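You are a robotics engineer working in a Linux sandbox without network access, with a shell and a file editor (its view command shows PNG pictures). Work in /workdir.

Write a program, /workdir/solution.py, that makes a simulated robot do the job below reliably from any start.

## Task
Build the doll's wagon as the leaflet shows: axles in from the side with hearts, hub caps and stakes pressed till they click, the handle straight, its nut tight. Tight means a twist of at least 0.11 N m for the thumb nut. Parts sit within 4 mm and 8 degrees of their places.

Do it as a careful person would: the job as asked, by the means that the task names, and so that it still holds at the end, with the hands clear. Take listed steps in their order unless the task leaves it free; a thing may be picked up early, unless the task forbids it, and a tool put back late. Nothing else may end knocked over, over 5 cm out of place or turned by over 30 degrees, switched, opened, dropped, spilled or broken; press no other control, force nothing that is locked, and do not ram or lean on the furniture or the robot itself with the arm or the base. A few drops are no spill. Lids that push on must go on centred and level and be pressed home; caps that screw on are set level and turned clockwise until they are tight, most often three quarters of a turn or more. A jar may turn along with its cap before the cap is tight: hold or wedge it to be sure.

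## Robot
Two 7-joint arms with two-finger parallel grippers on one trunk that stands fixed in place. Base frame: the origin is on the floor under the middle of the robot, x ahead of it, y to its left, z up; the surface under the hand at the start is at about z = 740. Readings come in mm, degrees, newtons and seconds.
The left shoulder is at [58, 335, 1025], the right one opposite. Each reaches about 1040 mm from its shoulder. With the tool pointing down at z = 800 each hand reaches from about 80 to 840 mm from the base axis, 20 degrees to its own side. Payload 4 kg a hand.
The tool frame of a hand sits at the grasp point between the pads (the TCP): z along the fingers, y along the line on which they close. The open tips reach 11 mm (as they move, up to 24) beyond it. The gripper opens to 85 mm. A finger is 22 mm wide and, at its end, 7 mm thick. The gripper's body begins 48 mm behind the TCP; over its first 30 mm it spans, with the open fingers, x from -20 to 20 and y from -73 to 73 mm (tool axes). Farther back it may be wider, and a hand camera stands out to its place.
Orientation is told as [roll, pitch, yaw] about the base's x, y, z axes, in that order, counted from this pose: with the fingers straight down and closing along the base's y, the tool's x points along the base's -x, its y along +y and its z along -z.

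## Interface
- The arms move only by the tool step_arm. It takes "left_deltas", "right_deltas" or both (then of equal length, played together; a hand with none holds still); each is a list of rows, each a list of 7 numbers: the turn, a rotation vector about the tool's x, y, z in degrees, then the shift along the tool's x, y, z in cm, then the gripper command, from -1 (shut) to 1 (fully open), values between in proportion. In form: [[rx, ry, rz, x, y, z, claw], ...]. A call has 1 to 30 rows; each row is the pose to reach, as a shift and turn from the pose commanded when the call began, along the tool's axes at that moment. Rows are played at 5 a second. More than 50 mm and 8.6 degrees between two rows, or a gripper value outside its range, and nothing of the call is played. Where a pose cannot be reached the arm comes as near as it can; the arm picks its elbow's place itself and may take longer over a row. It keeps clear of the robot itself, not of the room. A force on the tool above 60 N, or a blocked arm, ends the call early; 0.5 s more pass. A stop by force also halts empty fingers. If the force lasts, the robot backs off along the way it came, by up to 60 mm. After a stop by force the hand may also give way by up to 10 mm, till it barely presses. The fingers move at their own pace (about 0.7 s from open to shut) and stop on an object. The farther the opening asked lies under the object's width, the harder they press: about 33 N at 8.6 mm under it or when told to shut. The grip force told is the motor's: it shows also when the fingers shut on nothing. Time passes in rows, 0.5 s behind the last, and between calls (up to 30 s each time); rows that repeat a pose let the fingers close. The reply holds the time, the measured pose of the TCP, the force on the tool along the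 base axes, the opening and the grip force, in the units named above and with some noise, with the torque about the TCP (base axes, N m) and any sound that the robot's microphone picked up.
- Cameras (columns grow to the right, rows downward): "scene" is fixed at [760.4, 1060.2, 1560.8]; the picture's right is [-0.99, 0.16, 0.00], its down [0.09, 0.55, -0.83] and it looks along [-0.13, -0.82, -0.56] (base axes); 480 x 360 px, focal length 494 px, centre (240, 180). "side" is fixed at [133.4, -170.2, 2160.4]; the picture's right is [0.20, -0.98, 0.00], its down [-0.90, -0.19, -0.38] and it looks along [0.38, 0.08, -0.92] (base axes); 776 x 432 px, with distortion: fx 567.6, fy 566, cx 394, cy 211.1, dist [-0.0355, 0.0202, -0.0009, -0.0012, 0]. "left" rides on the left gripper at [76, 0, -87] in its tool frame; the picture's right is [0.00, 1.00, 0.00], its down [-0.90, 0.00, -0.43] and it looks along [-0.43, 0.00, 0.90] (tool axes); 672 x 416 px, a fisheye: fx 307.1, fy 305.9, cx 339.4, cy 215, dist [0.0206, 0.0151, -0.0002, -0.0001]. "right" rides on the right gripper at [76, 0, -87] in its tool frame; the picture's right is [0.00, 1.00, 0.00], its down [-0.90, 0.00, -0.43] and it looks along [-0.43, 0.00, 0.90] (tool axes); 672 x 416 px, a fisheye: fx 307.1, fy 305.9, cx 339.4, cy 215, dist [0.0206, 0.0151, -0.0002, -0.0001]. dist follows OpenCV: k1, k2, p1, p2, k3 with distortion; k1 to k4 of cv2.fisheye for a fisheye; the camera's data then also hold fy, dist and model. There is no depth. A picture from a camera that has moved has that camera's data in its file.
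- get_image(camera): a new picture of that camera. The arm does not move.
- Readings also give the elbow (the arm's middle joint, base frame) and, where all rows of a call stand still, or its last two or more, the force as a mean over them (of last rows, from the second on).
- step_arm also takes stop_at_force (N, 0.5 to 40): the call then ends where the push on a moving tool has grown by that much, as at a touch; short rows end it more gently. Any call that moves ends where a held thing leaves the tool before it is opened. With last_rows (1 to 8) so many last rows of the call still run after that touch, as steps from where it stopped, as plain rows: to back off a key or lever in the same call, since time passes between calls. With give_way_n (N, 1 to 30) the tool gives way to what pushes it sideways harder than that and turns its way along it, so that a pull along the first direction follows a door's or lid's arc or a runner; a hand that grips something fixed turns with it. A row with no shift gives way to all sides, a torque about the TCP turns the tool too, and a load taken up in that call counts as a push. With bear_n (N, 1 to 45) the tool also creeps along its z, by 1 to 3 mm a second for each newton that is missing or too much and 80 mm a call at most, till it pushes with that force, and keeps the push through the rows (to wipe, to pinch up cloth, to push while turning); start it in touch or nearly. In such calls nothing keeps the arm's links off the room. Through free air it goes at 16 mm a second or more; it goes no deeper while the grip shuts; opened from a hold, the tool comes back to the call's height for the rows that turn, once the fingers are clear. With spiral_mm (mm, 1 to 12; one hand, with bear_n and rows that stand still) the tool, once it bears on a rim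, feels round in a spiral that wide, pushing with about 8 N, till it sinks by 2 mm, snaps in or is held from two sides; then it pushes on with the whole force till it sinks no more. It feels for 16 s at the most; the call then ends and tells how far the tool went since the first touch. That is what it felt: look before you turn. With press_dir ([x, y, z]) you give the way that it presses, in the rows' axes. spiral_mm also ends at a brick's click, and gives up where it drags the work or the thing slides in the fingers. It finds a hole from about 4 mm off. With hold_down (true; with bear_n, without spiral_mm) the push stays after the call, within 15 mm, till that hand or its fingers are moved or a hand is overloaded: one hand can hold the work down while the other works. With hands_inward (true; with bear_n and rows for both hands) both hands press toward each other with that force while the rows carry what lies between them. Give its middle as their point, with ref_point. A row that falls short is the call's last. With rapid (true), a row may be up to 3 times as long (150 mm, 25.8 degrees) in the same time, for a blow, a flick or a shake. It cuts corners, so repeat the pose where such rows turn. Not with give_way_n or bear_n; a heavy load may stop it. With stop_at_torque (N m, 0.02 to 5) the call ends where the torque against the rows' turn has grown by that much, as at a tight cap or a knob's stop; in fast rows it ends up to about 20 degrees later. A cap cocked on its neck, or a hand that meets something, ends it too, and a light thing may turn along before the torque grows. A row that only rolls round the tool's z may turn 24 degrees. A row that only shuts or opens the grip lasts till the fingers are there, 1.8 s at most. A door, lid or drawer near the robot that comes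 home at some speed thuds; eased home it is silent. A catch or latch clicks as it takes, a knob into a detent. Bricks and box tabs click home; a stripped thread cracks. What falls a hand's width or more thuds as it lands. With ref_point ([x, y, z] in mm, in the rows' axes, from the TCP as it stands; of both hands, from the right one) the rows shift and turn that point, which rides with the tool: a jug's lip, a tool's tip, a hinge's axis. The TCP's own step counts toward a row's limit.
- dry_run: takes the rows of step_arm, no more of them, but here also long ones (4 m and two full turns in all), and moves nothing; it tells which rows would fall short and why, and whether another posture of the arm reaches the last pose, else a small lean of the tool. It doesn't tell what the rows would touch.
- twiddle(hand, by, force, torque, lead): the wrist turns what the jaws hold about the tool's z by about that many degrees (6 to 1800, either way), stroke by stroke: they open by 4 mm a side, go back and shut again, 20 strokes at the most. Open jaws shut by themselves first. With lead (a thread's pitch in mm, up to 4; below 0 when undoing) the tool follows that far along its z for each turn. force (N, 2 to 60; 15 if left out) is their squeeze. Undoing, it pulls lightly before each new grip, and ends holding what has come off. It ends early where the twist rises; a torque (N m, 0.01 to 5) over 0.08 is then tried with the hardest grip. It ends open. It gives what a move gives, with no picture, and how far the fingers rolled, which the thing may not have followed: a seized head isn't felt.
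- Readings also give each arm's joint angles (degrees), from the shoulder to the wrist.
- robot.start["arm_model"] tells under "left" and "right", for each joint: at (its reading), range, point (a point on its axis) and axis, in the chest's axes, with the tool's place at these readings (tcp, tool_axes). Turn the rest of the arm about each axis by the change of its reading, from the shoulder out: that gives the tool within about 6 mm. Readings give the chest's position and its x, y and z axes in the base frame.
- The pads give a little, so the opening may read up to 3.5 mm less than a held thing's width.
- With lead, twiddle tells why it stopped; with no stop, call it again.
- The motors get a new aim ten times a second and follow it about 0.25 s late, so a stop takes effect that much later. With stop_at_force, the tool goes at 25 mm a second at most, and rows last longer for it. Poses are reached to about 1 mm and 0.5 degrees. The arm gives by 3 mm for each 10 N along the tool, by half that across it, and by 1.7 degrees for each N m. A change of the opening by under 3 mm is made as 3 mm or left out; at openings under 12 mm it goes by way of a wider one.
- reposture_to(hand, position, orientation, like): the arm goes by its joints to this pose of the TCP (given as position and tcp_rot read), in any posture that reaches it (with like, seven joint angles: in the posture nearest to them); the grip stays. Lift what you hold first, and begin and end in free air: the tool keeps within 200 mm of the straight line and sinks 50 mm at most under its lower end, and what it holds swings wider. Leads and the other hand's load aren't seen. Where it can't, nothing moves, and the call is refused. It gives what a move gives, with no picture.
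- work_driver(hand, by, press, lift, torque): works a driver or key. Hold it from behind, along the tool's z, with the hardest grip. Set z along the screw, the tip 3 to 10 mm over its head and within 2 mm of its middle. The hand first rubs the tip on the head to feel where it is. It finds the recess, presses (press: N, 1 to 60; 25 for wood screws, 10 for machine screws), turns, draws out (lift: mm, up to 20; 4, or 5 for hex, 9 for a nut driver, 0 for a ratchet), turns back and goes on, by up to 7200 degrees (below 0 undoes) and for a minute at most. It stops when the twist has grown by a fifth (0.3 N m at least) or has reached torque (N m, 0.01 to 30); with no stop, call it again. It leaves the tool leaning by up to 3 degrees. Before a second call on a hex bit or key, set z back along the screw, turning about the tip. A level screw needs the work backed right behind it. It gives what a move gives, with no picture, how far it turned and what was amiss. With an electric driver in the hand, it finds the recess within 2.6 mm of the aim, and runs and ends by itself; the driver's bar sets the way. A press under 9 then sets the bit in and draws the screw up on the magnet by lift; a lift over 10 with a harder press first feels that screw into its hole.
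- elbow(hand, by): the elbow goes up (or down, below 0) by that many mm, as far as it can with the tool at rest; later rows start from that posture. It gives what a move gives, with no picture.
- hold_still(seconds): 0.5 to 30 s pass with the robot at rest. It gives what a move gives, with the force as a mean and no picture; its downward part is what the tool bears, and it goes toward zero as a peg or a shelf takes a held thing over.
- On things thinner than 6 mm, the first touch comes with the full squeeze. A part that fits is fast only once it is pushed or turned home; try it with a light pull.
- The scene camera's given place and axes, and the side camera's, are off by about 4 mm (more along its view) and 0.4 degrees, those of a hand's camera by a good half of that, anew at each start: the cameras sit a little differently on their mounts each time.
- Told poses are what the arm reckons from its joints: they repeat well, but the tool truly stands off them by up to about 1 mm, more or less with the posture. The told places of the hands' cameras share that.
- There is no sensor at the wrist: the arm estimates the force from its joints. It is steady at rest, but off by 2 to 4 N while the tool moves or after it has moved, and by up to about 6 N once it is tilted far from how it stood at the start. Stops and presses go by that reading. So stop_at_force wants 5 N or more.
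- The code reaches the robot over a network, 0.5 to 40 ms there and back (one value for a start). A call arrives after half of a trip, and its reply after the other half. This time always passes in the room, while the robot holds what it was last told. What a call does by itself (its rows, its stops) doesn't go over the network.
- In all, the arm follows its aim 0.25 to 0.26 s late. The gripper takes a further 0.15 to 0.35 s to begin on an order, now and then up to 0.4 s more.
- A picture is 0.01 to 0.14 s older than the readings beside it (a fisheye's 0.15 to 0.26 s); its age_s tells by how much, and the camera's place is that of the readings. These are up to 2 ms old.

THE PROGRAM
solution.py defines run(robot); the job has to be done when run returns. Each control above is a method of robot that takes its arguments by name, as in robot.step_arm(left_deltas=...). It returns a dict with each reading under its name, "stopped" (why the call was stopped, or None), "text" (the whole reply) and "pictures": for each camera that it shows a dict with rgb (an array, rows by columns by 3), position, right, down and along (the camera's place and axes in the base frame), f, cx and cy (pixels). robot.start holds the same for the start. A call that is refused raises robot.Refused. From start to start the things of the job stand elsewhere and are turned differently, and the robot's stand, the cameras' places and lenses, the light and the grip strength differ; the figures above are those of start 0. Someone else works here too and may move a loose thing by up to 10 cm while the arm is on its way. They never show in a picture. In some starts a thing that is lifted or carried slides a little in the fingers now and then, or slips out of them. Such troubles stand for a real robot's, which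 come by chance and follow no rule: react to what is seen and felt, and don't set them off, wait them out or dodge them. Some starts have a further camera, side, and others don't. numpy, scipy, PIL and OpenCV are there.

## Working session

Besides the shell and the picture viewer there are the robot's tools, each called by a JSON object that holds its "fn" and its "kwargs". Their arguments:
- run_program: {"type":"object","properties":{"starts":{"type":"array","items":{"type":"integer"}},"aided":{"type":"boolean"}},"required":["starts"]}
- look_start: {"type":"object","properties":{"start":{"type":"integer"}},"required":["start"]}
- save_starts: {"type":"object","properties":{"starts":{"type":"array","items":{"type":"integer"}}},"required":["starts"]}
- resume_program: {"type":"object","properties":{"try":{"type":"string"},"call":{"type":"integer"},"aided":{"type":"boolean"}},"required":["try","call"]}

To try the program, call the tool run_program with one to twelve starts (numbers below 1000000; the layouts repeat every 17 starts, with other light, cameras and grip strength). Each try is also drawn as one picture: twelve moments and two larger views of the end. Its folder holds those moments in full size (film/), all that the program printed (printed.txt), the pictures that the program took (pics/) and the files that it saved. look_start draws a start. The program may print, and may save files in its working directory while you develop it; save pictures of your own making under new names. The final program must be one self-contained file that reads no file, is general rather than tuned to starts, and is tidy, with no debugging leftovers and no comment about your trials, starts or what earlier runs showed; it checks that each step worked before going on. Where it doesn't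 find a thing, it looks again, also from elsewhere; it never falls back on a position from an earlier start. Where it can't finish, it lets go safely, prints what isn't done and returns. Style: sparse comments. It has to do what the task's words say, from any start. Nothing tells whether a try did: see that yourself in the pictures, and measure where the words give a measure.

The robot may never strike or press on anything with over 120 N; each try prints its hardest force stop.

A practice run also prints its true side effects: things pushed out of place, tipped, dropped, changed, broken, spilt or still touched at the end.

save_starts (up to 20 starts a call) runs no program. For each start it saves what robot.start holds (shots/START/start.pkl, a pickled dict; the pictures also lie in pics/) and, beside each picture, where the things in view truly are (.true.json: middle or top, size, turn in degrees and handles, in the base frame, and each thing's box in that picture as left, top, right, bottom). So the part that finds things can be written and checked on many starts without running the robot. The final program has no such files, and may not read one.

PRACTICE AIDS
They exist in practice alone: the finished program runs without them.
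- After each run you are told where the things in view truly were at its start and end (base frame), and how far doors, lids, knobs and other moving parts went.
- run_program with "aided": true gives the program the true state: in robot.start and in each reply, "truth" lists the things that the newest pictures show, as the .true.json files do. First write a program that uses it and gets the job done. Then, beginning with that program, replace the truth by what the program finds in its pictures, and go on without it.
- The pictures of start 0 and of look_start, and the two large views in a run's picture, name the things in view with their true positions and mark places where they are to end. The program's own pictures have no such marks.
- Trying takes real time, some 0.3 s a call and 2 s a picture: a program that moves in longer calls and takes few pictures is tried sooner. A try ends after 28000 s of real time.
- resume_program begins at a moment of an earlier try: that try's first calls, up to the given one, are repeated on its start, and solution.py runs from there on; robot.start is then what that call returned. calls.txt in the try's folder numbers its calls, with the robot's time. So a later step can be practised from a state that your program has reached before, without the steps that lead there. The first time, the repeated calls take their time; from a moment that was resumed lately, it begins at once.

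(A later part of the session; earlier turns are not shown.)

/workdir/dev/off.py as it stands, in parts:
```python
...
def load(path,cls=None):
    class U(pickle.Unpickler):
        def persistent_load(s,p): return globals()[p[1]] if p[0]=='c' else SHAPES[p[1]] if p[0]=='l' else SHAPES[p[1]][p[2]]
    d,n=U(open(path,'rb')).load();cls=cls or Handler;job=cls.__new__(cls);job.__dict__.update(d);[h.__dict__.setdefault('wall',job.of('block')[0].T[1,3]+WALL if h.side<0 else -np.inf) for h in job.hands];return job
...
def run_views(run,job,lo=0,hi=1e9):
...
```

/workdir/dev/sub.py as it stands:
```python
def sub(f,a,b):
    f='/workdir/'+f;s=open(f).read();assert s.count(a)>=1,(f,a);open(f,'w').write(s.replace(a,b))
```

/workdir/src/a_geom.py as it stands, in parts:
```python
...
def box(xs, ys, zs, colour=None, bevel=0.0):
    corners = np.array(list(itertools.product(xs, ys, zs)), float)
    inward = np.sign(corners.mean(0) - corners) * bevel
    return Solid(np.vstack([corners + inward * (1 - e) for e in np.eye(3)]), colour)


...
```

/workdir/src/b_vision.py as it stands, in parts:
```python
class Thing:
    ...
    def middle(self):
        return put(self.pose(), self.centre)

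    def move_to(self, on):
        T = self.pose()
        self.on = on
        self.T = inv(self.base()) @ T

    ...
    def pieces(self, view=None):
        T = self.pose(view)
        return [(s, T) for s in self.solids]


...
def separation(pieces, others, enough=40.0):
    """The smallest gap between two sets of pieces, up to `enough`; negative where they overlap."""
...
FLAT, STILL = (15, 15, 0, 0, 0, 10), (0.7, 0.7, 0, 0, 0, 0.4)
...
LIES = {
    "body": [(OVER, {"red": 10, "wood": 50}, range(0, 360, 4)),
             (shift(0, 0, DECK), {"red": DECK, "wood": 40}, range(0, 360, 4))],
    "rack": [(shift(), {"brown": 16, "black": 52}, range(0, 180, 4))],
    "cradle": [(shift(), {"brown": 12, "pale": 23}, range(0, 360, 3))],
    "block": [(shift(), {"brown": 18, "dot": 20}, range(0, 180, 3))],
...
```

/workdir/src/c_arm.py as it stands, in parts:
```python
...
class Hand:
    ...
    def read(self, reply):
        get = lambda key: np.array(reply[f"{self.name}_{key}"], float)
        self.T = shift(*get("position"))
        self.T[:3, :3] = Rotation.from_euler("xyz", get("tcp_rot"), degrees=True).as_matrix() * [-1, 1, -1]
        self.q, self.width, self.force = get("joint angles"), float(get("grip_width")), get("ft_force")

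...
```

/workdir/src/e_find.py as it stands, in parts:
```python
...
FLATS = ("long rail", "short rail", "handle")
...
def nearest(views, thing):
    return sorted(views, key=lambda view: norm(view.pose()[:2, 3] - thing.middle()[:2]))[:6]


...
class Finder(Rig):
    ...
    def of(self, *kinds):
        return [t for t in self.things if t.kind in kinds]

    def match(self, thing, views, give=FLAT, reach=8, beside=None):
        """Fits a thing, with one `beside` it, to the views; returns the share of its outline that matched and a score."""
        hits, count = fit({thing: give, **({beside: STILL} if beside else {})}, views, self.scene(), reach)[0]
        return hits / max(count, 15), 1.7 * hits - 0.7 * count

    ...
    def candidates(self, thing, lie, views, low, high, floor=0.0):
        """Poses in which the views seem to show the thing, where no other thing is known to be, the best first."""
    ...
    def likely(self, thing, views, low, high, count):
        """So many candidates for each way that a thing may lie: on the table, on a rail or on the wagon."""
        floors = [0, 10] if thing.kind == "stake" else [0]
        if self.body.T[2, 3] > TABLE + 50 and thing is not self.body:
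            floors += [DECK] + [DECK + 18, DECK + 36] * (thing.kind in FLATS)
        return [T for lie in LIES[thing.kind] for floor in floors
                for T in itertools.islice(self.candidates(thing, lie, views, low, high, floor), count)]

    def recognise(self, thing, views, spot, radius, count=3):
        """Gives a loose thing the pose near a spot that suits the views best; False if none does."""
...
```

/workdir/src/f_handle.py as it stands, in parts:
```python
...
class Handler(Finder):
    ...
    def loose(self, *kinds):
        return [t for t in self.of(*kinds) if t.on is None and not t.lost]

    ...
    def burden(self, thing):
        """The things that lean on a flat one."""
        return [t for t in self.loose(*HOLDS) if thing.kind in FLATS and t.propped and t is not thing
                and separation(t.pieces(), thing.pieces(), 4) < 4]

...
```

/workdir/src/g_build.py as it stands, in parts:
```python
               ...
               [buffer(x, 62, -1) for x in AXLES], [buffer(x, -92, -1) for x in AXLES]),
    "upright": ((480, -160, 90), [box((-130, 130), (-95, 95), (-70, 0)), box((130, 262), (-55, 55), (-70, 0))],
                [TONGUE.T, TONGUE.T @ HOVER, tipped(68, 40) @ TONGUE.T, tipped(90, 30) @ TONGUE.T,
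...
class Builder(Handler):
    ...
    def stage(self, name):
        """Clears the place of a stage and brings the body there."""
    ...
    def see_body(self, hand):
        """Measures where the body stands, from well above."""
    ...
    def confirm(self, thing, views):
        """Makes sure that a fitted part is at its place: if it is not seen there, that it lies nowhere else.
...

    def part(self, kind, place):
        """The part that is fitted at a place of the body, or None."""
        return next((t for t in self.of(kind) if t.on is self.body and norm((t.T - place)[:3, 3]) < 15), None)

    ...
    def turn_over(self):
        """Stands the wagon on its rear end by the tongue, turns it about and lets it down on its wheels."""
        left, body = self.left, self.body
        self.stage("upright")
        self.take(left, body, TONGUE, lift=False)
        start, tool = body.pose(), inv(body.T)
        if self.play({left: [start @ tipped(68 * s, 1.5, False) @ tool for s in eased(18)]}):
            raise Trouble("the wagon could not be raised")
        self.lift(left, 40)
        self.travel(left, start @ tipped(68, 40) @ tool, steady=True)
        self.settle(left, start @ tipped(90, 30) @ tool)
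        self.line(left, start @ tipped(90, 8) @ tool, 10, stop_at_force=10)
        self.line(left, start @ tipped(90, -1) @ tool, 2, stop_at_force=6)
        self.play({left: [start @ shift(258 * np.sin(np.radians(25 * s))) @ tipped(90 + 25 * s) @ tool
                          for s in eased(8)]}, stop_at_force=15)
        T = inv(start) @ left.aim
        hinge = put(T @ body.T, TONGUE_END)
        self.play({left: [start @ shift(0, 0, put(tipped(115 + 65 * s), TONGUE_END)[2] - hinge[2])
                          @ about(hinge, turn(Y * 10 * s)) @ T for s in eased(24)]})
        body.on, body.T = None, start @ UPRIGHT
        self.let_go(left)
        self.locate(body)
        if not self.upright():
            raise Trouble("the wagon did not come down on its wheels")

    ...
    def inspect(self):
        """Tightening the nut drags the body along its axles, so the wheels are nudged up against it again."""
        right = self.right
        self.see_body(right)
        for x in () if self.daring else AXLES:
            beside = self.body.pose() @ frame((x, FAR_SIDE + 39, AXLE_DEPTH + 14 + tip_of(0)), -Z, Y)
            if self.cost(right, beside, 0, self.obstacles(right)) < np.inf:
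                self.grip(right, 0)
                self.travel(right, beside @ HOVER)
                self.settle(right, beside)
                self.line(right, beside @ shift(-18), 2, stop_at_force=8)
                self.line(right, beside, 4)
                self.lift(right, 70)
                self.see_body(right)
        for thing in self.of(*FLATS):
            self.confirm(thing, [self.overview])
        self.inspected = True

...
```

```bash
cd /workdir && ./lg 056_start2043 . 999 | awk '{n=substr($1,2)+0} n>=1590 && n<=1624 || n>=1785 && n<=1807' | grep -v "repos\|MARK" | cut -c1-150 | tail -48; python3 - <<'E'
import cv2,numpy as np
ims=[cv2.resize(cv2.imread(f'/workdir/runs/056_start2043/fits/{n}_0.jpg'),None,fx=.68,fy=.68) for n in (197,198,213,219)]
cv2.imwrite('/workdir/v/a.png',np.vstack([np.hstack(ims[:2]),np.hstack(ims[2:])]))
E
```

```text
[1595 2653s] fit#194 reach short rail on - q=0.97 ok moved [-0. 0. -0.] [-0. -0. 0.] 
[1596 2655s] step_ l 3 [350.2 -88.5 831.3] w 36.3 F [-1.7 -0.8 1.4] 
[1597 2656s] step_ l 5 [349.5 -88.2 800.4] w 36.3 F [ 0.1 -1.4 0.1] 
[1598 2658s] step_ l 7 [350. -88.5 766.1] w 36.3 F [-0.5 -0.6 1.1] {'stop_at_force': 12} 
[1599 2660s] step_ l 3 [350. -88.5 766. ] w 22.1 F [-0.4 -0.3 0.9] 
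[1600 2662s] step_ l 8 [350.6 -88.7 826.3] w 22.1 F [-0.6 -1.3 0.4] 
[1600 2662s] > present left short rail [350.7 -88.6 805.3]
[1601 2664s] step_ l 6 [350.4 -88.4 886.7] w 22.1 F [-0.5 -0.5 1.1] 
[1602 2667s] step_ l 11 [392.6 -87.3 889.1] w 22.1 F [-1.4 -1.2 1.2] 
[1603 2670s] step_ l 11 [438.8 -80.2 891.9] w 22.1 F [-1.2 -1.3 3.1] 
[1605 2674s] step_ l 11 [483.7 -66.5 894. ] w 22.1 F [-0.6 -0.6 0.2] 
[1606 2676s] step_ l 10 [520.9 -51.2 895.1] w 22.1 F [-0.7 -1.1 0.8] 
[1608 2681s] step_ r 5 [ 408.3 -296.3 994.8] w 36.0 F [ 3.1 -0.5 0.4] 
[1609 2683s] step_ r 5 [ 456.5 -222.4 998.2] w 36.0 F [ 2.2 -1.8 -0.1] 
[1610 2684s] step_ r 5 [ 498.9 -166.2 1010.4] w 36.0 F [ 0.6 -0.9 -0.7] 
[1614 2686s] fit#195 doubt body q=0.56 ok moved [-0.1 0.3 0. ] [-0. 0. 0.4] 
[1614 2686s] fit#196 in_hand short rail 2 snug final [-0.3 0. 0.6] q=0.94/0.94 gain -1 snug [-0.2 0.1 0.4] slid [-0.3 0.1 0.7] -0.0 was now 
[1614 2686s] > insert left short rail [520.2 -51.6 874. ]
[1615 2690s] step_ r 5 [ 429. -256.9 995.9] w 36.0 F [ 1.3 -0.6 -0.1] 
[1616 2691s] step_ r 5 [ 370.5 -360.1 1000.1] w 36.0 F [ 1.8 -0.7 0.1] 
[1617 2692s] step_ l 4 [519.5 -51.2 879.6] w 22.1 F [-0.7 -1.6 2.2] 
[1618 2697s] step_ l 18 [520. -51. 857.6] w 22.1 F [-1.9 -0.9 2.7] {'stop_at_force': 5} 
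[1619 2698s] step_ l 3 [519.9 -51. 857.6] w 36.0 F [-1.8 -0.8 2.6] 
[1620 2700s] step_ l 6 [519.3 -51.3 923.3] w 36.0 F [-2. -0.2 -0.4] 
[1622 2701s] fit#197 sits short rail on body q=0.88 ok moved [ 0.3 0.9 -3.7] [-6.4 -0.4 0.3] 
[1622 2701s] STEP handle
[1623 2703s] step_ l 9 [553.5 202.7 960.5] w 36.0 F [-0.4 0.7 0.5] 
[1624 2706s] step_ l 9 [457.7 410.2 998.4] w 36.0 F [-0.1 -0.1 2. ] 
[1785 2966s] step_ r 5 [ 470. -55.7 1011.8] w 0.0 F [ 0.5 -0.3 4.1] 
[1786 2968s] step_ r 5 [477.5 -73.1 993.9] w 0.0 F [0.1 0.9 2.7] 
[1787 2970s] step_ r 5 [483.5 -91.3 976.3] w 0.0 F [-0.2 1. 1.2] 
[1789 2972s] step_ r 5 [ 488. -109.6 958.4] w 0.0 F [ 0.4 -1.1 0.7] 
[1790 2974s] step_ r 5 [ 492.1 -127.9 942.4] w 0.0 F [ 0.6 -2.5 2. ] 
[1792 2977s] step_ r 5 [ 493.5 -145.7 924.6] w 0.0 F [0. 0.4 1.5] 
[1793 2978s] step_ r 4 [ 494.6 -160.2 911.7] w 0.0 F [ 0.9 -0.3 -0.1] 
[1795 2981s] step_ r 4 [ 495.4 -175.1 898.5] w 0.0 F [ 1.3 -1.4 -0.3] 
[1796 2982s] step_ r 4 [ 494.3 -186.2 889. ] w 0.0 F [1.6 1.2 1.3] 
[1798 2985s] step_ r 6 [ 494.2 -186.7 838.3] w 0.0 F [ 2.4 -0.1 1.4] 
[1799 2987s] step_ r 9 [ 495.1 -186.5 833.3] w 0.0 F [-0.8 0.9 12.1] 
[1800 2989s] step_ l 4 [529.7 5.5 833.8] w 22.1 F [ 0.3 -1.2 1.3] 
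[1801 2991s] step_ l 12 [529.8 6.6 829.2] w 22.1 F [-0.3 -0.3 2. ] {'stop_at_force': 5}  stopped in row 9 (left hand): FORCE
[1802 3012s] step_ l 3 [533.1 -11.7 784.1] w 22.1 F [-3.9 1.7 8.8] {'bear_n': 8, 'spiral_mm': 4} {'the left tool went since the first touch': [4.5, -6
[1803 3015s] step_ l 13 [535.1 -11.3 802. ] w 22.1 F [ 0.8 0.7 -0.8] {'stop_at_force': 6} 
[1804 3016s] step_ l 3 [535.1 -11.3 802. ] w 36.3 F [ 0.9 0.7 -0.4] 
[1805 3018s] step_ l 6 [538.9 6.6 865.2] w 36.3 F [0.6 0.5 0.4] 
[1806 3020s] step_ r 8 [ 495.6 -186. 893.1] w 0.0 F [2.5 1.9 0.5] 
[1806 3020s] STEP thumb nut
[1807 3023s] step_ r 6 [ 440.9 -295.2 967. ] w 0.0 F [ 1.4 -0.5 0.3] 
```

View /workdir/v/a.png

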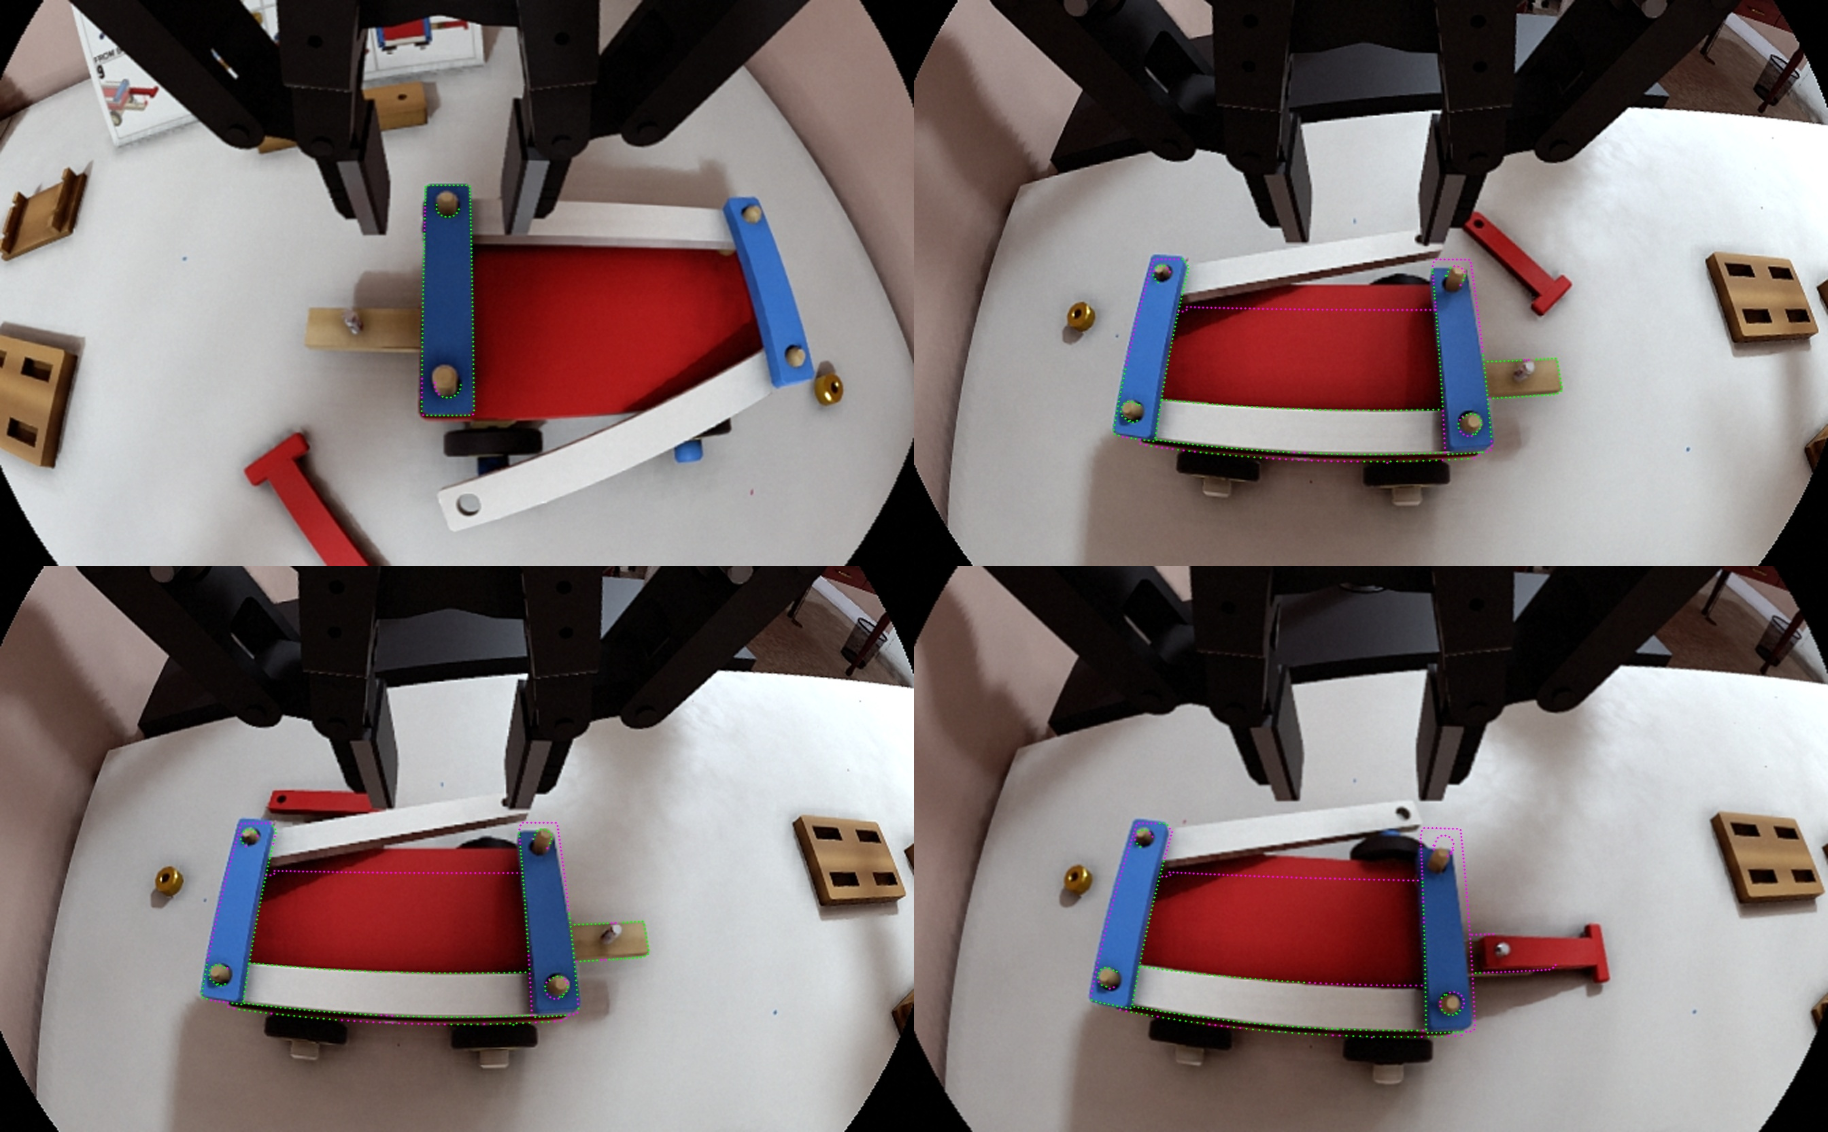

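```bash
cd /workdir && H=30 W=150 SKIP='> tidy|TROUBLE inj' ./tr 056_start2043 1536 1600; grep "^\[1802 " runs/056_start2043/log.txt | cut -c100-700
```

```text
1536 fit#183 see_body body on - q=0.86 ok moved [ 0.1 -0.3 -0. ] [-0. 0. -0.1] 
1536 > take right short rail [349.9 -88.2 745. ] slant 165 at [ 0.9 -0. 28. ] open 36 pen 0.4
1543 fit#184 doubt body q=0.72 ok moved [0.1 0.1 0. ] [-0. 0. 0.1] 
1543 fit#185 reach short rail on - q=0.98 ok moved [ 0.5 -1. -0. ] [ 0. -0. -0.2] 
1548 > present right short rail [350.3 -88.7 805.8]
1558 fit#186 doubt body q=0.89 ok moved [0. 0.3 0. ] [0. 0. 0.2] 
1558 fit#187 in_hand short rail 2 snug final [-0. -0.1 0.3] q=0.90/0.90 gain 0 snug [ 0. -0. 0.4] slid [ 0. -0. 0.6] 0.1 was now 
1558 > insert right short rail [ 488.3 -223. 874.8]
1566 fit#188 sits short rail on body q=0.93 ok moved [-0.5 0.1 -1.4] [ 0.7 -1.6 -0.2] 
1566 STEP front rail
1569 fit#189 see_body body on - q=0.85 ok moved [-0.1 -0.4 0. ] [-0. -0. -0.1] 
1569 > take left short rail [529.8 -81.8 831.2] slant 173 at [ 5.7 -2.9 27.1] open 36 pen 0.2
1576 fit#190 doubt body q=0.85 ok moved [0. 0.5 0. ] [-0. 0. 0.3] 
1576 fit#191 reach short rail on - q=0.94 ok moved [-0.1 0.4 -0. ] [ 0. -0. 0.1] 
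1581 > set_down left short rail [530. -81.5 891.2]
1591 fit#192 leave short rail on - q=0.97 ok moved [ 0.2 -0.2 -0. ] [-0. 0. -2.] 
1591 > take left short rail [350.2 -88.4 745. ] slant 180 at [-0. 0. 25.9] open 36 pen 0.0
1595 fit#193 doubt body q=0.40 ok moved [-0.1 0.6 -0. ] [ 0. 0. -0.3] 
1595 fit#194 reach short rail on - q=0.97 ok moved [-0. 0. -0.] [-0. -0. 0.] 
1600 > present left short rail [350.7 -88.6 805.3]
 -84] {'bear_n': 8, 'spiral_mm': 4} {'the left tool went since the first touch': [4.5, -6.9, -2.8]} 
```

```bash
cd /workdir && for f in runs/04[679]*/log.txt runs/05[145]*/log.txt; do grep -B2 -A1 spiral_mm $f | sed -e 's/ q \[[^]]*\]//; s/  */ /g; s/{.bear_n[^}]*}//; s/{.stopped.*//; s/the left tool went since the first touch//' | cut -c1-110 | sed "s|^|${f:5:13} |"; done | head -50; cat runs/04[679]*/log.txt runs/05[145]*/log.txt | grep -c "STEP handle"; for f in runs/054*/log.txt runs/055*/log.txt; do grep -A40 "in_hand handle" $f | grep "l 1[0-9] .*stop_at_force': 5" | sed -e 's/ q \[[^]]*\]//; s/  */ /g; s/{.stopped in row \([0-9]*\).*/ STOP \1/' | cut -c1-110; done
```

```text
046_start2005 [1013 1972s] step_ l 4 [529.2 12.3 834. ] w 22.1 F [-2.5 1.9 -1.3] 
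046_start2005 [1014 1974s] step_ l 12 [528.7 11.8 828.7] w 22.1 F [-1.9 3.1 -1.9] {'stop_at_force': 5} 
046_start2005 [1015 1993s] step_ l 3 [526.3 -5.8 805.6] w 22.1 F [1.1 1.5 5.8]  {'': [-1.9, -7.6, -1.9]} 
046_start2005 [1016 1994s] step_ l 4 [525.4 -5.4 805.8] w 22.1 F [0.6 2. 4.5] {'stop_at_force': 6} 
046_start2007 [1200 2032s] step_ l 4 [528.6 5.5 833.9] w 22.0 F [-0.7 -1.4 1.9] 
046_start2007 [1201 2034s] step_ l 12 [528.3 5.6 829.4] w 22.0 F [-0.5 -1. 1.9] {'stop_at_force': 5} 
046_start2007 [1202 2041s] step_ l 3 [527.4 -2.6 807.2] w 22.0 F [-0.2 -0.6 3. ]  {'': [-1.5, -7.5, -21.6], 'stopped in row 
046_start2007 [1203 2042s] step_ l 4 [527.7 -2.1 807.1] w 22.0 F [-0.4 -0.4 3.3] {'stop_at_force': 6} 
047_start2006 [1000 1904s] step_ l 4 [507.5 -13.4 833.8] w 22.0 F [-1.2 0.5 1.5] 
047_start2006 [1001 1906s] step_ l 12 [507.9 -13.7 829.5] w 22.0 F [-2.5 0.2 2.5] {'stop_at_force': 5} 
047_start2006 [1002 1910s] step_ l 3 [509.2 -20.2 807.7] w 22.0 F [-0.5 1.1 1.6]  {'': [0.3, -6.3, -21.4], 'stopped in row 3
047_start2006 [1003 1912s] step_ l 4 [509.5 -19.7 807.4] w 22.0 F [-0.4 1.4 2.4] {'stop_at_force': 6} 
047_start2008 [1040 1958s] step_ l 4 [524.8 29.2 831.4] w 22.1 F [ 0.2 -0.6 -1.3] 
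047_start2008 [1041 1960s] step_ l 12 [524.5 29. 827.6] w 22.1 F [ 0.8 -1.7 -0.2] {'stop_at_force': 5} 
047_start2008 [1042 1967s] step_ l 3 [522.1 28.6 805.6] w 22.1 F [ 0.5 -3.2 1.6]  {'': [-3.1, -0.4, -21.8], 'stopped in row 
047_start2008 [1043 1968s] step_ l 4 [522.3 28.8 804.8] w 22.1 F [ 1.2 -1.1 2.8] {'stop_at_force': 6} 
047_start2009 [1219 2187s] step_ l 4 [528.7 14.5 834.1] w 22.0 F [-0.7 0.4 -0.1] 
047_start2009 [1220 2189s] step_ l 12 [528.8 14.3 829.6] w 22.0 F [-0.8 1. 1.7] {'stop_at_force': 5} 
047_start2009 [1221 2192s] step_ l 3 [528.2 7.8 807.7] w 22.0 F [-0.3 0.9 1.7]  {'': [-1.5, -5.4, -21.2], 'stopped in row 3 
047_start2009 [1222 2194s] step_ l 4 [528.5 8.3 807.5] w 22.0 F [-0.2 1.2 2.6] {'stop_at_force': 6} 
047_start2010 [999 1941s] step_ l 4 [509.3 -6.3 832.2] w 21.9 F [ 0.6 0.2 -0.3] 
047_start2010 [1000 1943s] step_ l 12 [509.8 -6.5 827.6] w 21.9 F [0.1 1.2 0.1] {'stop_at_force': 5} 
047_start2010 [1001 1951s] step_ l 3 [508.4 -11.2 805.3] w 21.9 F [0.7 1.3 2.4]  {'': [-1.7, -4.4, -21.8], 'stopped in row 3
047_start2010 [1002 1953s] step_ l 4 [508.5 -11.1 805.3] w 21.9 F [1. 0.7 2.6] {'stop_at_force': 6} 
047_start2012 [968 1835s] step_ l 4 [504.9 -14.9 832.1] w 22.1 F [ 1.2 -1.3 2.5] 
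047_start2012 [969 1837s] step_ l 12 [505.2 -15.2 828. ] w 22.1 F [ 2.6 -1.6 2.3] {'stop_at_force': 5} 
047_start2012 [970 1846s] step_ l 3 [505.1 -19. 805.7] w 22.1 F [ 2.2 -0.8 2.8]  {'': [-0.3, -4.0, -21.9], 'stopped in row 3
047_start2012 [971 1848s] step_ l 4 [505.2 -19. 805.7] w 22.1 F [ 2.3 -1. 3.1] {'stop_at_force': 6} 
047_start2013 [1000 1947s] step_ l 4 [538.5 -41.5 832.9] w 22.1 F [-0.8 -1.4 -1.9] {'hardest press of base, trunk or arm so 
047_start2013 [1001 1950s] step_ l 12 [537.8 -40.9 828.1] w 22.1 F [-0.7 -2. -0.9] {'stop_at_force': 5} {'hardest press of b
047_start2013 [1002 1958s] step_ l 3 [534.1 -42.2 805.5] w 22.1 F [ 0.7 -1.4 -0.6]  {'': [-4.2, -1.2, -21.6], 'hardest press
047_start2013 [1003 1960s] step_ l 4 [534.2 -42.2 805.5] w 22.1 F [ 0.7 -1.7 -0.3] {'stop_at_force': 6} {'hardest press of b
049_start2016 [1045 1936s] step_ l 4 [511.1 -10.5 833.8] w 22.0 F [-0.8 -0.6 1. ] 
049_start2016 [1046 1938s] step_ l 12 [511.4 -10.3 829.5] w 22.0 F [-0.9 -0.7 1.5] {'stop_at_force': 5} 
049_start2016 [1047 1944s] step_ l 3 [509.4 -20.9 807.5] w 22.0 F [ 0.2 -0.3 1.8]  {'': [-2.4, -9.8, -21.7], 'stopped in row
049_start2016 [1048 1946s] step_ l 4 [509.7 -20.5 807.5] w 22.0 F [ 0.2 -0.7 1.6] {'stop_at_force': 6} 
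049_start2017 [1035 1951s] step_ l 4 [487.8 -68.3 833.9] w 22.1 F [ 1. -0.9 2.3] 
049_start2017 [1036 1954s] step_ l 11 [488.6 -68.5 829.1] w 22.1 F [ 0.5 -0.2 2.1] {'stop_at_force': 5} 
049_start2017 [1037 1958s] step_ l 3 [486.6 -77.9 807.3] w 22.1 F [ 1. -2.6 3.7]  {'': [-2.4, -9.0, -21.6], 'stopped in row 
049_start2017 [1038 1959s] step_ l 4 [487.1 -77.4 807.3] w 22.1 F [ 0.9 -2.5 3. ] {'stop_at_force': 6} 
049_start2018 [1167 2174s] step_ l 4 [484. -40. 834.7] w 22.1 F [-0.1 0.1 -0.7] 
049_start2018 [1168 2177s] step_ l 12 [483.8 -39.6 829.7] w 22.1 F [0. 0.4 1.6] {'stop_at_force': 5} 
049_start2018 [1169 2180s] step_ l 3 [483.8 -46.8 807.7] w 22.1 F [0.2 0.7 1.4]  {'': [-0.7, -6.3, -21.3], 'stopped in row 3
049_start2018 [1170 2182s] step_ l 4 [484. -46.2 807.7] w 22.1 F [0.3 0.7 0.5] {'stop_at_force': 6} 
049_start2019 [1152 2111s] step_ l 4 [531.3 -11. 834.9] w 22.1 F [-0.2 -1.5 0.5] 
049_start2019 [1153 2114s] step_ l 12 [531.4 -10.5 828.3] w 22.1 F [ 0.2 -2. 1.9] {'stop_at_force': 5} 
049_start2019 [1154 2132s] step_ l 3 [534.5 -21.8 806.2] w 22.1 F [ 1.2 2.3 10.1]  {'': [4.2, -4.8, -1.5]} 
049_start2019 [1155 2134s] step_ l 4 [534.4 -21.9 806.5] w 22.1 F [0.2 1.8 8.8] {'stop_at_force': 6} 
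049_start2030 [1007 1950s] step_ l 4 [532.1 -39.3 832.7] w 21.8 F [ 4.5 0.3 -1.5] 
049_start2030 [1008 1953s] step_ l 12 [532.8 -39.5 829.3] w 21.8 F [ 3.8 0.7 -1. ] {'stop_at_force': 5} 
45
[1057 1964s] step_ l 12 [505.9 -15.5 827.8] w 22.1 F [ 0.9 -0.4 1.2] {'stop_at_force': 5}  STOP 8
[1046 1879s] step_ l 11 [531. -22.8 827.3] w 22.0 F [-1.6 0.7 1.5] {'stop_at_force': 5}  STOP 9
[1009 1873s] step_ l 12 [503.6 -17.8 820. ] w 22.1 F [0. 1.7 1.5] {'stop_at_force': 5} 
[1018 1974s] step_ l 12 [481. -4.3 827.2] w 21.9 F [ 1.2 -0.3 -0.5] {'stop_at_force': 5}  STOP 8
[1085 2010s] step_ l 12 [529. -8.8 818.8] w 21.9 F [ 0.4 -2.2 -1. ] {'stop_at_force': 5} 
[1163 2039s] step_ l 12 [507.9 -11.6 821.7] w 22.0 F [ 0. 0.6 -1.3] {'stop_at_force': 5} 
[1384 2324s] step_ l 12 [508.6 -7.8 819.8] w 22.1 F [0.9 0.2 0.7] {'stop_at_force': 5} 
[1110 2046s] step_ l 12 [527.5 9.2 819.7] w 22.0 F [0.5 0.5 0.3] {'stop_at_force': 5} 
[1198 2201s] step_ l 12 [508.5 -15. 827.9] w 22.1 F [-0.1 -1.4 -0.5] {'stop_at_force': 5}  STOP 10
[1095 1945s] step_ l 11 [530.5 33.6 823. ] w 22.0 F [0.3 0.1 0.8] {'stop_at_force': 5} 
[1117 2038s] step_ l 12 [507. -12.4 821.3] w 22.1 F [ 2.5 2.6 -0.8] {'stop_at_force': 5} 
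[1135 2063s] step_ l 12 [525.8 25.8 827.7] w 22.1 F [-0.7 -0.8 1.3] {'stop_at_force': 5}  STOP 9
[1056 1939s] step_ l 12 [509. -8.8 828. ] w 22.1 F [ 0.7 -1.3 1.6] {'stop_at_force': 5}  STOP 9
```

```bash
cd /workdir && cat runs/04[679]*/log.txt runs/05[145]*/log.txt | grep " sits " | sed -E 's/.* sits ([a-z ]+) on body q=([0-9.]+) (ok|FAIL).*/\1 \2/' | python3 -c "
import sys,collections,numpy as np
d=collections.defaultdict(list)
for l in sys.stdin: *k,q=l.split(); d[' '.join(k)].append(float(q))
for k,v in d.items(): print(k,len(v),np.round(sorted(v)[:8],2),np.median(v))"
python3 - <<'E'
exec(open('dev/sub.py').read())
sub('src/g_build.py','''[box((-130, 130), (-95, 95), (-70, 0)), box((130, 262), (-55, 55), (-70, 0))]''','''[box((-130, 130), (-95, 95), (-120, 0)), box((130, 262), (-55, 55), (-70, 0))]''')
sub('src/g_build.py','''        self.stage("upright")
        self.see_body(self.right)
        goals = [''','''        self.stage("upright")
        self.see_body(self.right)
        self.confirm_rails()
        goals = [''')
sub('src/g_build.py','''        for thing in self.of(*FLATS):
            self.confirm(thing, [self.overview])
        self.inspected = True''','''        self.confirm_rails()
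        self.inspected = True''')
sub('src/g_build.py','''    def part(self, kind, place):''','''    def confirm_rails(self):
        """Where a long rail has come off, the short ones over it have to come off too."""
        try:
            for thing in (t for t in self.of(*FLATS) if t.on is self.body):
                self.confirm(thing, [self.overview])
        finally:
            for rail in self.of("short rail") if self.loose("long rail") else ():
                rail.propped |= rail.on is self.body
                rail.move_to(None)

    def part(self, kind, place):''')
sub('src/f_handle.py','''if thing.kind in FLATS and t.propped and t is not thing
                and separation(t.pieces(), thing.pieces(), 4) < 4]''','''if thing.kind in FLATS and t.propped and t.middle()[2] > thing.middle()[2]
                and separation(t.pieces(), thing.pieces(), 4) < 4]''')
sub('src/e_find.py','''        return [T for lie in LIES[thing.kind] for floor in floors
                for T in itertools.islice(self.candidates(thing, lie, views, low, high, floor), count)]
''','''        return [T for lie in LIES[thing.kind] for floor in floors
                for T in itertools.islice(self.candidates(thing, lie, views, low, high, floor), count)]
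''')
E
cat > /tmp/t.py <<'E'
exec(open('/workdir/dev/off.py').read())
job=load('runs/056_start2043/mark_1622.pkl',Builder)
r=[t for t in job.of('long rail') if t.T[1,3]>0][0];r.move_to(None);T0=r.T;r.lost=True
for lo,hi in((1654,1671),(1716,1733)):
    V=run_views('056_start2043',job,lo,hi);t0=time.time();r.T=T0
    ok=job.recognise(r,V,r.middle(),170)
    print(len(V),ok,r.middle(),r.T[:3,0].round(2),r.propped,job.match(r,nearest(V,r),STILL),time.time()-t0)
    r.T=T0;print(job.match(r,V,(3,3,3,4,4,4)))
E
python3 /tmp/t.py
```

```text
axle 92 [0.81 0.81 0.81 0.81 0.81 0.81 0.82 0.82] 0.865
wheel 221 [0.07 0.32 0.73 0.75 0.76 0.76 0.79 0.8 ] 0.97
cap 89 [1. 1. 1. 1. 1. 1. 1. 1.] 1.0
stake 347 [0.5  0.55 0.56 0.56 0.57 0.58 0.59 0.6 ] 0.91
long rail 169 [0.74 0.8  0.81 0.82 0.83 0.83 0.83 0.85] 0.97
short rail 168 [0.84 0.88 0.9  0.9  0.91 0.91 0.91 0.91] 0.96
nut 42 [0.79 0.8  0.8  0.8  0.81 0.82 0.83 0.83] 0.85
handle 42 [0.79 0.8  0.8  0.82 0.82 0.84 0.84 0.84] 0.87
2 False [ 463.06 -129.32  826.7 ] [ 0.18  0.98 -0.  ] False (np.float64(0.10294117647058823), np.float64(-71.39999999999999)) 3.5441789627075195
(np.float64(0.2127659574468085), np.float64(-47.69999999999999))
2 True [ 434.94 -124.17  806.9 ] [-0.13  0.97 -0.21] True (np.float64(0.6842105263157895), np.float64(88.0)) 2.842444896697998
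(np.float64(0.08602150537634409), np.float64(-102.99999999999999))
```

```bash
cd /workdir && wc -l src/* && cat build.sh && ls runs | tail -20
```

```text
   159 src/a_geom.py
   348 src/b_vision.py
   129 src/c_arm.py
   256 src/d_rig.py
   235 src/e_find.py
   380 src/f_handle.py
   606 src/g_build.py
    14 src/z_run.py
  2127 total
#!/bin/bash
cd /workdir
if [ -n "$1" ]; then cat src/[a-y]_*.py dev/wrap.py "$@" > solution.py; else cat src/[a-z]_*.py > solution.py; fi
python3 -m py_compile solution.py && wc -l solution.py
051_start2032
052_start2022
053_start2023
054_start2029
054_start2031
054_start2033
054_start2034
054_start2035
054_start2036
054_start2037
054_start2038
055_start2039
055_start2040
055_start2041
055_start2042
055_start2043
055_start2044
055_start2045
055_start2046
056_start2043
```

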